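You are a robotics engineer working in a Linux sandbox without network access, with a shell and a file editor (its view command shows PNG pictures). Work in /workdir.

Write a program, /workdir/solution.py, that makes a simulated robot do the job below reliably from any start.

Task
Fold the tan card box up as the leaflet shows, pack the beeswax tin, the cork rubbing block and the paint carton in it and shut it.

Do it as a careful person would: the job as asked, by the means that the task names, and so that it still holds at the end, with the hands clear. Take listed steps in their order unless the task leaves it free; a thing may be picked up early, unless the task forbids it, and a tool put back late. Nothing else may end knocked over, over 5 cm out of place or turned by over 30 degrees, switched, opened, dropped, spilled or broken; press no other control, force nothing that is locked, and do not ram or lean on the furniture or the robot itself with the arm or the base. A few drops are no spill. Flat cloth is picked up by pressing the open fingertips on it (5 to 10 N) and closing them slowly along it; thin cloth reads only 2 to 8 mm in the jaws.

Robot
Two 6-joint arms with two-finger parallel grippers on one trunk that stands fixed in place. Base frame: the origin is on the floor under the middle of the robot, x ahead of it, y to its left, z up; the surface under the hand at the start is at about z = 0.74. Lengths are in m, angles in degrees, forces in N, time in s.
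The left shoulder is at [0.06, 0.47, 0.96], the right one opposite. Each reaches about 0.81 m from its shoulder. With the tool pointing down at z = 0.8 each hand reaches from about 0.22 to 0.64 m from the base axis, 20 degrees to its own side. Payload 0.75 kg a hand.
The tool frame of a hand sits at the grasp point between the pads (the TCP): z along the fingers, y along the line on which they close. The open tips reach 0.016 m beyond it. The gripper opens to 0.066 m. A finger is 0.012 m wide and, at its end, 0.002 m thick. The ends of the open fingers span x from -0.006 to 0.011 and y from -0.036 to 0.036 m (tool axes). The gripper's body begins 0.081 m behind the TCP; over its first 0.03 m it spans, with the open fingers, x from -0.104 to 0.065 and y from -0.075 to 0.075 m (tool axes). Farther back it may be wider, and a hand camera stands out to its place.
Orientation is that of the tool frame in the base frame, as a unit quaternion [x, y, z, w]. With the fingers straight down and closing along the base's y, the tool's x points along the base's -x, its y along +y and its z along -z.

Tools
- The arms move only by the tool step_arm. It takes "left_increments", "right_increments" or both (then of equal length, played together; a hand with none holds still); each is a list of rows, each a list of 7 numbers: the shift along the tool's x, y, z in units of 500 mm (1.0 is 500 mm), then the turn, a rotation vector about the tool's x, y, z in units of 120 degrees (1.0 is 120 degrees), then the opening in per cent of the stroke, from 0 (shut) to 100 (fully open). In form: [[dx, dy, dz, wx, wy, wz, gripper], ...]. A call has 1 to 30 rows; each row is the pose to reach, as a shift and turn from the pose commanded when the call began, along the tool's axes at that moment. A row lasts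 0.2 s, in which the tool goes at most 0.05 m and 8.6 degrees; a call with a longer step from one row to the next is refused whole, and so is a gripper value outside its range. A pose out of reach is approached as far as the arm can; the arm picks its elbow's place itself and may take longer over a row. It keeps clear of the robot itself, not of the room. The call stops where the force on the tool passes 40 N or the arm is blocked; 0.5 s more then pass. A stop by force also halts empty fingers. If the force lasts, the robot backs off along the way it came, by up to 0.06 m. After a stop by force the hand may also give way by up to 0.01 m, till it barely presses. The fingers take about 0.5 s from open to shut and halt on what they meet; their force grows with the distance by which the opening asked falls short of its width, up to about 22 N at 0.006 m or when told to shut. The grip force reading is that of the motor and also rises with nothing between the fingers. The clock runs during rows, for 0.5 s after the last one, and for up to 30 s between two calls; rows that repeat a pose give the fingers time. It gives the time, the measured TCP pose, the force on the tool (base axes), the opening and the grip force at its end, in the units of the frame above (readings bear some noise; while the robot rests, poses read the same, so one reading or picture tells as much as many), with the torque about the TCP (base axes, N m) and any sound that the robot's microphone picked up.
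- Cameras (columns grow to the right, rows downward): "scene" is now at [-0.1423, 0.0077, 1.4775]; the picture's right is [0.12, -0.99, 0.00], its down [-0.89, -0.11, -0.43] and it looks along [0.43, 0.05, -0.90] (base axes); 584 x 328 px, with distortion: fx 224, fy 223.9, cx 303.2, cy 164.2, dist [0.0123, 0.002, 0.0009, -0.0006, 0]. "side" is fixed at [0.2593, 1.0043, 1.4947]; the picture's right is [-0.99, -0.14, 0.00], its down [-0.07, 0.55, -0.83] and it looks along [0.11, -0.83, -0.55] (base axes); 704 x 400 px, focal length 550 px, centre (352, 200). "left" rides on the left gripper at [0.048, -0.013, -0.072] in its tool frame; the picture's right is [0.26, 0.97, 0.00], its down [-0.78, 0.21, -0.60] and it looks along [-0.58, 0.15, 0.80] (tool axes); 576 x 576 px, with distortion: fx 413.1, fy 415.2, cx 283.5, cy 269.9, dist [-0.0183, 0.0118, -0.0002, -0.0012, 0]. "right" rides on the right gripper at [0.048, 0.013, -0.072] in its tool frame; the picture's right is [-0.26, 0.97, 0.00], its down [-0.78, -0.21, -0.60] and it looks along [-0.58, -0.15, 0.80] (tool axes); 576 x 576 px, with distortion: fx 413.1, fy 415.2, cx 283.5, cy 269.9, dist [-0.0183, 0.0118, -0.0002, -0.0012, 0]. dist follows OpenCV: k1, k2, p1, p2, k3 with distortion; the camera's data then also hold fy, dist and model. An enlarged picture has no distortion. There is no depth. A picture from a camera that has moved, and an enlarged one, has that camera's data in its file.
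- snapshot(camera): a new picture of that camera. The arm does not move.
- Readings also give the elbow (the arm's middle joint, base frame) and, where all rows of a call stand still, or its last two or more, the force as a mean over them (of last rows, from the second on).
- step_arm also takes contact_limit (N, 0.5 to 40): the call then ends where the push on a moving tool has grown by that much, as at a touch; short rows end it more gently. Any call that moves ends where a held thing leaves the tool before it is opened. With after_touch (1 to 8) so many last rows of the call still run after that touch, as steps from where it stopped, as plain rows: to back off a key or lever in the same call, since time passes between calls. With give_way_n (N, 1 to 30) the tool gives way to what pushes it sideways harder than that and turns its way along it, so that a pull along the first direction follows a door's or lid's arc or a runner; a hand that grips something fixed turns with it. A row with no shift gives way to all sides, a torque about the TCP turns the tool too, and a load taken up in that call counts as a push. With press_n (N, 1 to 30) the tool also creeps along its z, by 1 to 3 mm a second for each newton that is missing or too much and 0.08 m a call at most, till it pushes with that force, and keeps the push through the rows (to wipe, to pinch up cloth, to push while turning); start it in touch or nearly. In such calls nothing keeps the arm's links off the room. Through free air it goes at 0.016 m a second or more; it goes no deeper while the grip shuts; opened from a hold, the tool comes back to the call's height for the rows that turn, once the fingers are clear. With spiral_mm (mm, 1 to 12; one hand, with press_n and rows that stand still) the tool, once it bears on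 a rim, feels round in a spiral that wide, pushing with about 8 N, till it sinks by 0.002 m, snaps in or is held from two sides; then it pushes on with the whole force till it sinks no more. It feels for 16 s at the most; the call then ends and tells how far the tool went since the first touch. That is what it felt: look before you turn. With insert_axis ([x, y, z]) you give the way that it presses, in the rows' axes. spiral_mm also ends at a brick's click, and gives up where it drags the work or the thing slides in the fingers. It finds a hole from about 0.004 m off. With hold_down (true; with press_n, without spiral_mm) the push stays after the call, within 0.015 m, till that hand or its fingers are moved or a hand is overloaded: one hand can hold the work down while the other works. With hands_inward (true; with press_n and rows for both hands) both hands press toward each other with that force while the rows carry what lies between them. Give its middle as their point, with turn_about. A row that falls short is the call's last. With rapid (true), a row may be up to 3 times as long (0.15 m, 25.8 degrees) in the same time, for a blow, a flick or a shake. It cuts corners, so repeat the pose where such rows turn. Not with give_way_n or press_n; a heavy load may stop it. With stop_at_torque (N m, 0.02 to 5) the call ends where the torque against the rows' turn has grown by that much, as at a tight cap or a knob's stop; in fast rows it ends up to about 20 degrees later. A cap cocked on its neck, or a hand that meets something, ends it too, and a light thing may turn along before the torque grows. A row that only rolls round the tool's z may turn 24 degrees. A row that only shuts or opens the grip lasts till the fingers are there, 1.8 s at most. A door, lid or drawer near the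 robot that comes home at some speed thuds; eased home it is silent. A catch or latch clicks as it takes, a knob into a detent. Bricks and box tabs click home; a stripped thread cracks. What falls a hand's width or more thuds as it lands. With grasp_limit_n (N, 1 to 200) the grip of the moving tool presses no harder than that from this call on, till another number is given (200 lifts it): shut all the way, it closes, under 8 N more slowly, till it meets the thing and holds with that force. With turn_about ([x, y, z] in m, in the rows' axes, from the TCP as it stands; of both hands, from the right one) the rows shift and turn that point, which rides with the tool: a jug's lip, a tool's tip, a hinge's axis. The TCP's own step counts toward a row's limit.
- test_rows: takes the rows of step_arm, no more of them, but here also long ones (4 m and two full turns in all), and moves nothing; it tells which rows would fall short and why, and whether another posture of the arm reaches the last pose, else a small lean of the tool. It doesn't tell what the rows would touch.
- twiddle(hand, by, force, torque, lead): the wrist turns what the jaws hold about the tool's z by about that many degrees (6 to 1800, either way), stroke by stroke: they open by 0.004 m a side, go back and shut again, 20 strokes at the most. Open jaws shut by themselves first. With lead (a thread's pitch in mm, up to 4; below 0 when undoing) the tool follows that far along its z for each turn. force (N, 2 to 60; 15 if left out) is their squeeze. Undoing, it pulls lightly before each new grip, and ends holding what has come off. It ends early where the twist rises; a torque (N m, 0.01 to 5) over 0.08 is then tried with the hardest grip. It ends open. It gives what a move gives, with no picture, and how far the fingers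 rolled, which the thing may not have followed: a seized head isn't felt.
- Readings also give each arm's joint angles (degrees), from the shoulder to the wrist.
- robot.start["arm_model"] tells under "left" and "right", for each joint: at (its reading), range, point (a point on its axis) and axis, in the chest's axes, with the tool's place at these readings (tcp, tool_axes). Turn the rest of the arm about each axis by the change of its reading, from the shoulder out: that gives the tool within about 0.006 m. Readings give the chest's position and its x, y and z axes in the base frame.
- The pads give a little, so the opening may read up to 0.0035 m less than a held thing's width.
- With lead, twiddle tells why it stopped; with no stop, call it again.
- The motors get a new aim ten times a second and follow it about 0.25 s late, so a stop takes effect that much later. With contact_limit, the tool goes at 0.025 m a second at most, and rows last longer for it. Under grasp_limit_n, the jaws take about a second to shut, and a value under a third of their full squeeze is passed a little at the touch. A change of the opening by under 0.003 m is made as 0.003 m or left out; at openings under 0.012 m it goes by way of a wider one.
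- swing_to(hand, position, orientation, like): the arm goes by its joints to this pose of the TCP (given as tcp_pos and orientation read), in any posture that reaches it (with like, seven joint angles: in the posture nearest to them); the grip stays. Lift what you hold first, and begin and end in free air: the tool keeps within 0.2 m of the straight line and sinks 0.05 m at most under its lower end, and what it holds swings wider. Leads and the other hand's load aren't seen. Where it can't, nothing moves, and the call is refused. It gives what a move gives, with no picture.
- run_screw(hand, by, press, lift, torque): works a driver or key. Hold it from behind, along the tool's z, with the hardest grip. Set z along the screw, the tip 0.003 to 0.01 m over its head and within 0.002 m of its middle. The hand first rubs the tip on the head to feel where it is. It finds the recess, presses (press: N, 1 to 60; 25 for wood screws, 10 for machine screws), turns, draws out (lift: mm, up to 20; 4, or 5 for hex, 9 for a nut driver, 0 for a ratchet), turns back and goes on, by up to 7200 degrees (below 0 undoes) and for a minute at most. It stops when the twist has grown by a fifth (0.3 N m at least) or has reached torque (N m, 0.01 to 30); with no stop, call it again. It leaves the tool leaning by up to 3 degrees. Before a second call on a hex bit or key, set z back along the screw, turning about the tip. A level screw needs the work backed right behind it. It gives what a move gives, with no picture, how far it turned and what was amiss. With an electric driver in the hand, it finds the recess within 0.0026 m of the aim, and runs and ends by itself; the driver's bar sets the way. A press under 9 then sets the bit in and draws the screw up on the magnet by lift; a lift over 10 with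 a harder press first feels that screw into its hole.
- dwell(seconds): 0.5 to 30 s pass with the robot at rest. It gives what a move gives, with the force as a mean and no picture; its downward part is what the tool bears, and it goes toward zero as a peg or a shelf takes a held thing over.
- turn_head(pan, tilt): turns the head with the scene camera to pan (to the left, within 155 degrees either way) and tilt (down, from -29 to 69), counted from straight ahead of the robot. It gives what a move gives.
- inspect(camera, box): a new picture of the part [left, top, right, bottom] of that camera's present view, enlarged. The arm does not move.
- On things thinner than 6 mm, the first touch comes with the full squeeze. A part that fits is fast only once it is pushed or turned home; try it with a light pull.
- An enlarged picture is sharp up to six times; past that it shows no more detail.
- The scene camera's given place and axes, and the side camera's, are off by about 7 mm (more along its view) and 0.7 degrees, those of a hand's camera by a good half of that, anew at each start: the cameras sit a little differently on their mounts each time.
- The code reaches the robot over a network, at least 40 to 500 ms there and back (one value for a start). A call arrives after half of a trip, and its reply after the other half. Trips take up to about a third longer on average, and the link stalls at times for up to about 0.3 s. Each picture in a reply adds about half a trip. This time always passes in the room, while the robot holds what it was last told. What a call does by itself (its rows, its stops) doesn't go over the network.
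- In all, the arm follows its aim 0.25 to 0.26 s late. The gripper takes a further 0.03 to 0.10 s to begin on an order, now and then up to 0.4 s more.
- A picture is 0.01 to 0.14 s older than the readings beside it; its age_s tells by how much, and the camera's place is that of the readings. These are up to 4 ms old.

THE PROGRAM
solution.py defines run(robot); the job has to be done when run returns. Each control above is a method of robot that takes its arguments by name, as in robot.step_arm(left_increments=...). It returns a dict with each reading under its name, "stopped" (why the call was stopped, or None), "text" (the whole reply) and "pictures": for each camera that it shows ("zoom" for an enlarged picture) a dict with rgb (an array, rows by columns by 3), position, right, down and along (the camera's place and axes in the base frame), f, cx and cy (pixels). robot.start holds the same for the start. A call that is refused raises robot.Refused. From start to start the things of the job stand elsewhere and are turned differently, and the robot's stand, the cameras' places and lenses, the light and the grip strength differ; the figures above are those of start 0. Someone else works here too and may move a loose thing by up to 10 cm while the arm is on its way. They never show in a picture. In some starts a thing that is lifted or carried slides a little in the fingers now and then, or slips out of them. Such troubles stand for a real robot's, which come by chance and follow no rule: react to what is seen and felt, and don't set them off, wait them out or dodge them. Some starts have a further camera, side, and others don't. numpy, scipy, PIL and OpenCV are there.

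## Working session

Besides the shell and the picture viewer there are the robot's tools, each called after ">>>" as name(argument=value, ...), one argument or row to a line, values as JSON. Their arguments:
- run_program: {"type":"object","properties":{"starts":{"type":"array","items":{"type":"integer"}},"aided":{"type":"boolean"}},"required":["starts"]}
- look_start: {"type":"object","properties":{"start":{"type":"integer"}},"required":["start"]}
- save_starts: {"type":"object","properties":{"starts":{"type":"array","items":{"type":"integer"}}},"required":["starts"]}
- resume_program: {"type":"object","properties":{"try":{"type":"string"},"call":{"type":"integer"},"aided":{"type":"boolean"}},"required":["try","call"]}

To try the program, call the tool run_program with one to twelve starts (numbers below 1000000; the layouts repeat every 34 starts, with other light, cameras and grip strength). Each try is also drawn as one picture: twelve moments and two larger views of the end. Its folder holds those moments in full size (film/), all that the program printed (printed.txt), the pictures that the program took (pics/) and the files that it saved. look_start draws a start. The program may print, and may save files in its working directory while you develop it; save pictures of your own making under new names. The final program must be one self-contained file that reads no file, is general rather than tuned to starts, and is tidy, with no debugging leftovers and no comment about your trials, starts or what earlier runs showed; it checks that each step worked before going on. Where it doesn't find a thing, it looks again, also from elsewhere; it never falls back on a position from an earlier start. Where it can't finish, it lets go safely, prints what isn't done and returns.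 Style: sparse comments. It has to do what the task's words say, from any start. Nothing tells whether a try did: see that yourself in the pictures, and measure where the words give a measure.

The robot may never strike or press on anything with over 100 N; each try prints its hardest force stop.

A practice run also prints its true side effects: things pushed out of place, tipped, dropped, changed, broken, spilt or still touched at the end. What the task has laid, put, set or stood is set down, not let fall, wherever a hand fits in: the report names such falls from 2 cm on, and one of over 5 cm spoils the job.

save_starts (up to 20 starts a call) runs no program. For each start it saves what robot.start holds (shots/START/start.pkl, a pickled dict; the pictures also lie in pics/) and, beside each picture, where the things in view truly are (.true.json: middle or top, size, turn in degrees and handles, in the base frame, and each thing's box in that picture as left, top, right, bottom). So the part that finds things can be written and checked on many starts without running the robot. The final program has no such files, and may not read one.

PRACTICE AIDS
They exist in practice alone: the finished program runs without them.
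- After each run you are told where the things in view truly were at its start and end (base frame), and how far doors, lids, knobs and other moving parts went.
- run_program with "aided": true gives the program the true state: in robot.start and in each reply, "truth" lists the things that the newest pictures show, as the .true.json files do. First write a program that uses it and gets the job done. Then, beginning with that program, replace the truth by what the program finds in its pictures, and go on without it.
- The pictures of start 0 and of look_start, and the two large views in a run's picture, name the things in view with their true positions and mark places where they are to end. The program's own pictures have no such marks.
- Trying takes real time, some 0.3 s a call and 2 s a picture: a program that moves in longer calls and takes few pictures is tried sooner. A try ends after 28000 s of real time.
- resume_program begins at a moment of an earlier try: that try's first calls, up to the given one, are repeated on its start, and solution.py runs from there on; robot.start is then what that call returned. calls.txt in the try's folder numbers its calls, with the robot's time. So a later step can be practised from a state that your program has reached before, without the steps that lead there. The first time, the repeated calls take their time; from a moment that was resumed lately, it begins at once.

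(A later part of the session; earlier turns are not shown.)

View /workdir/m.png

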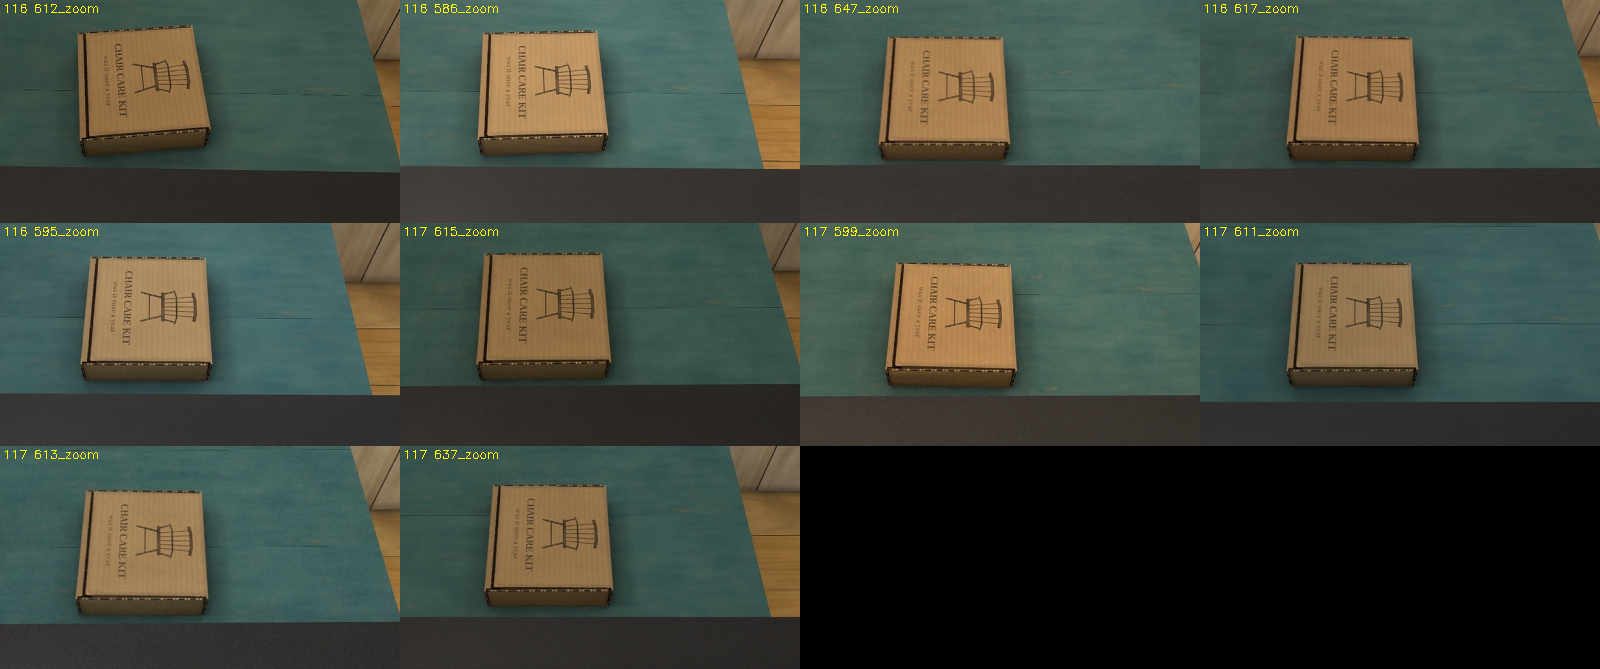

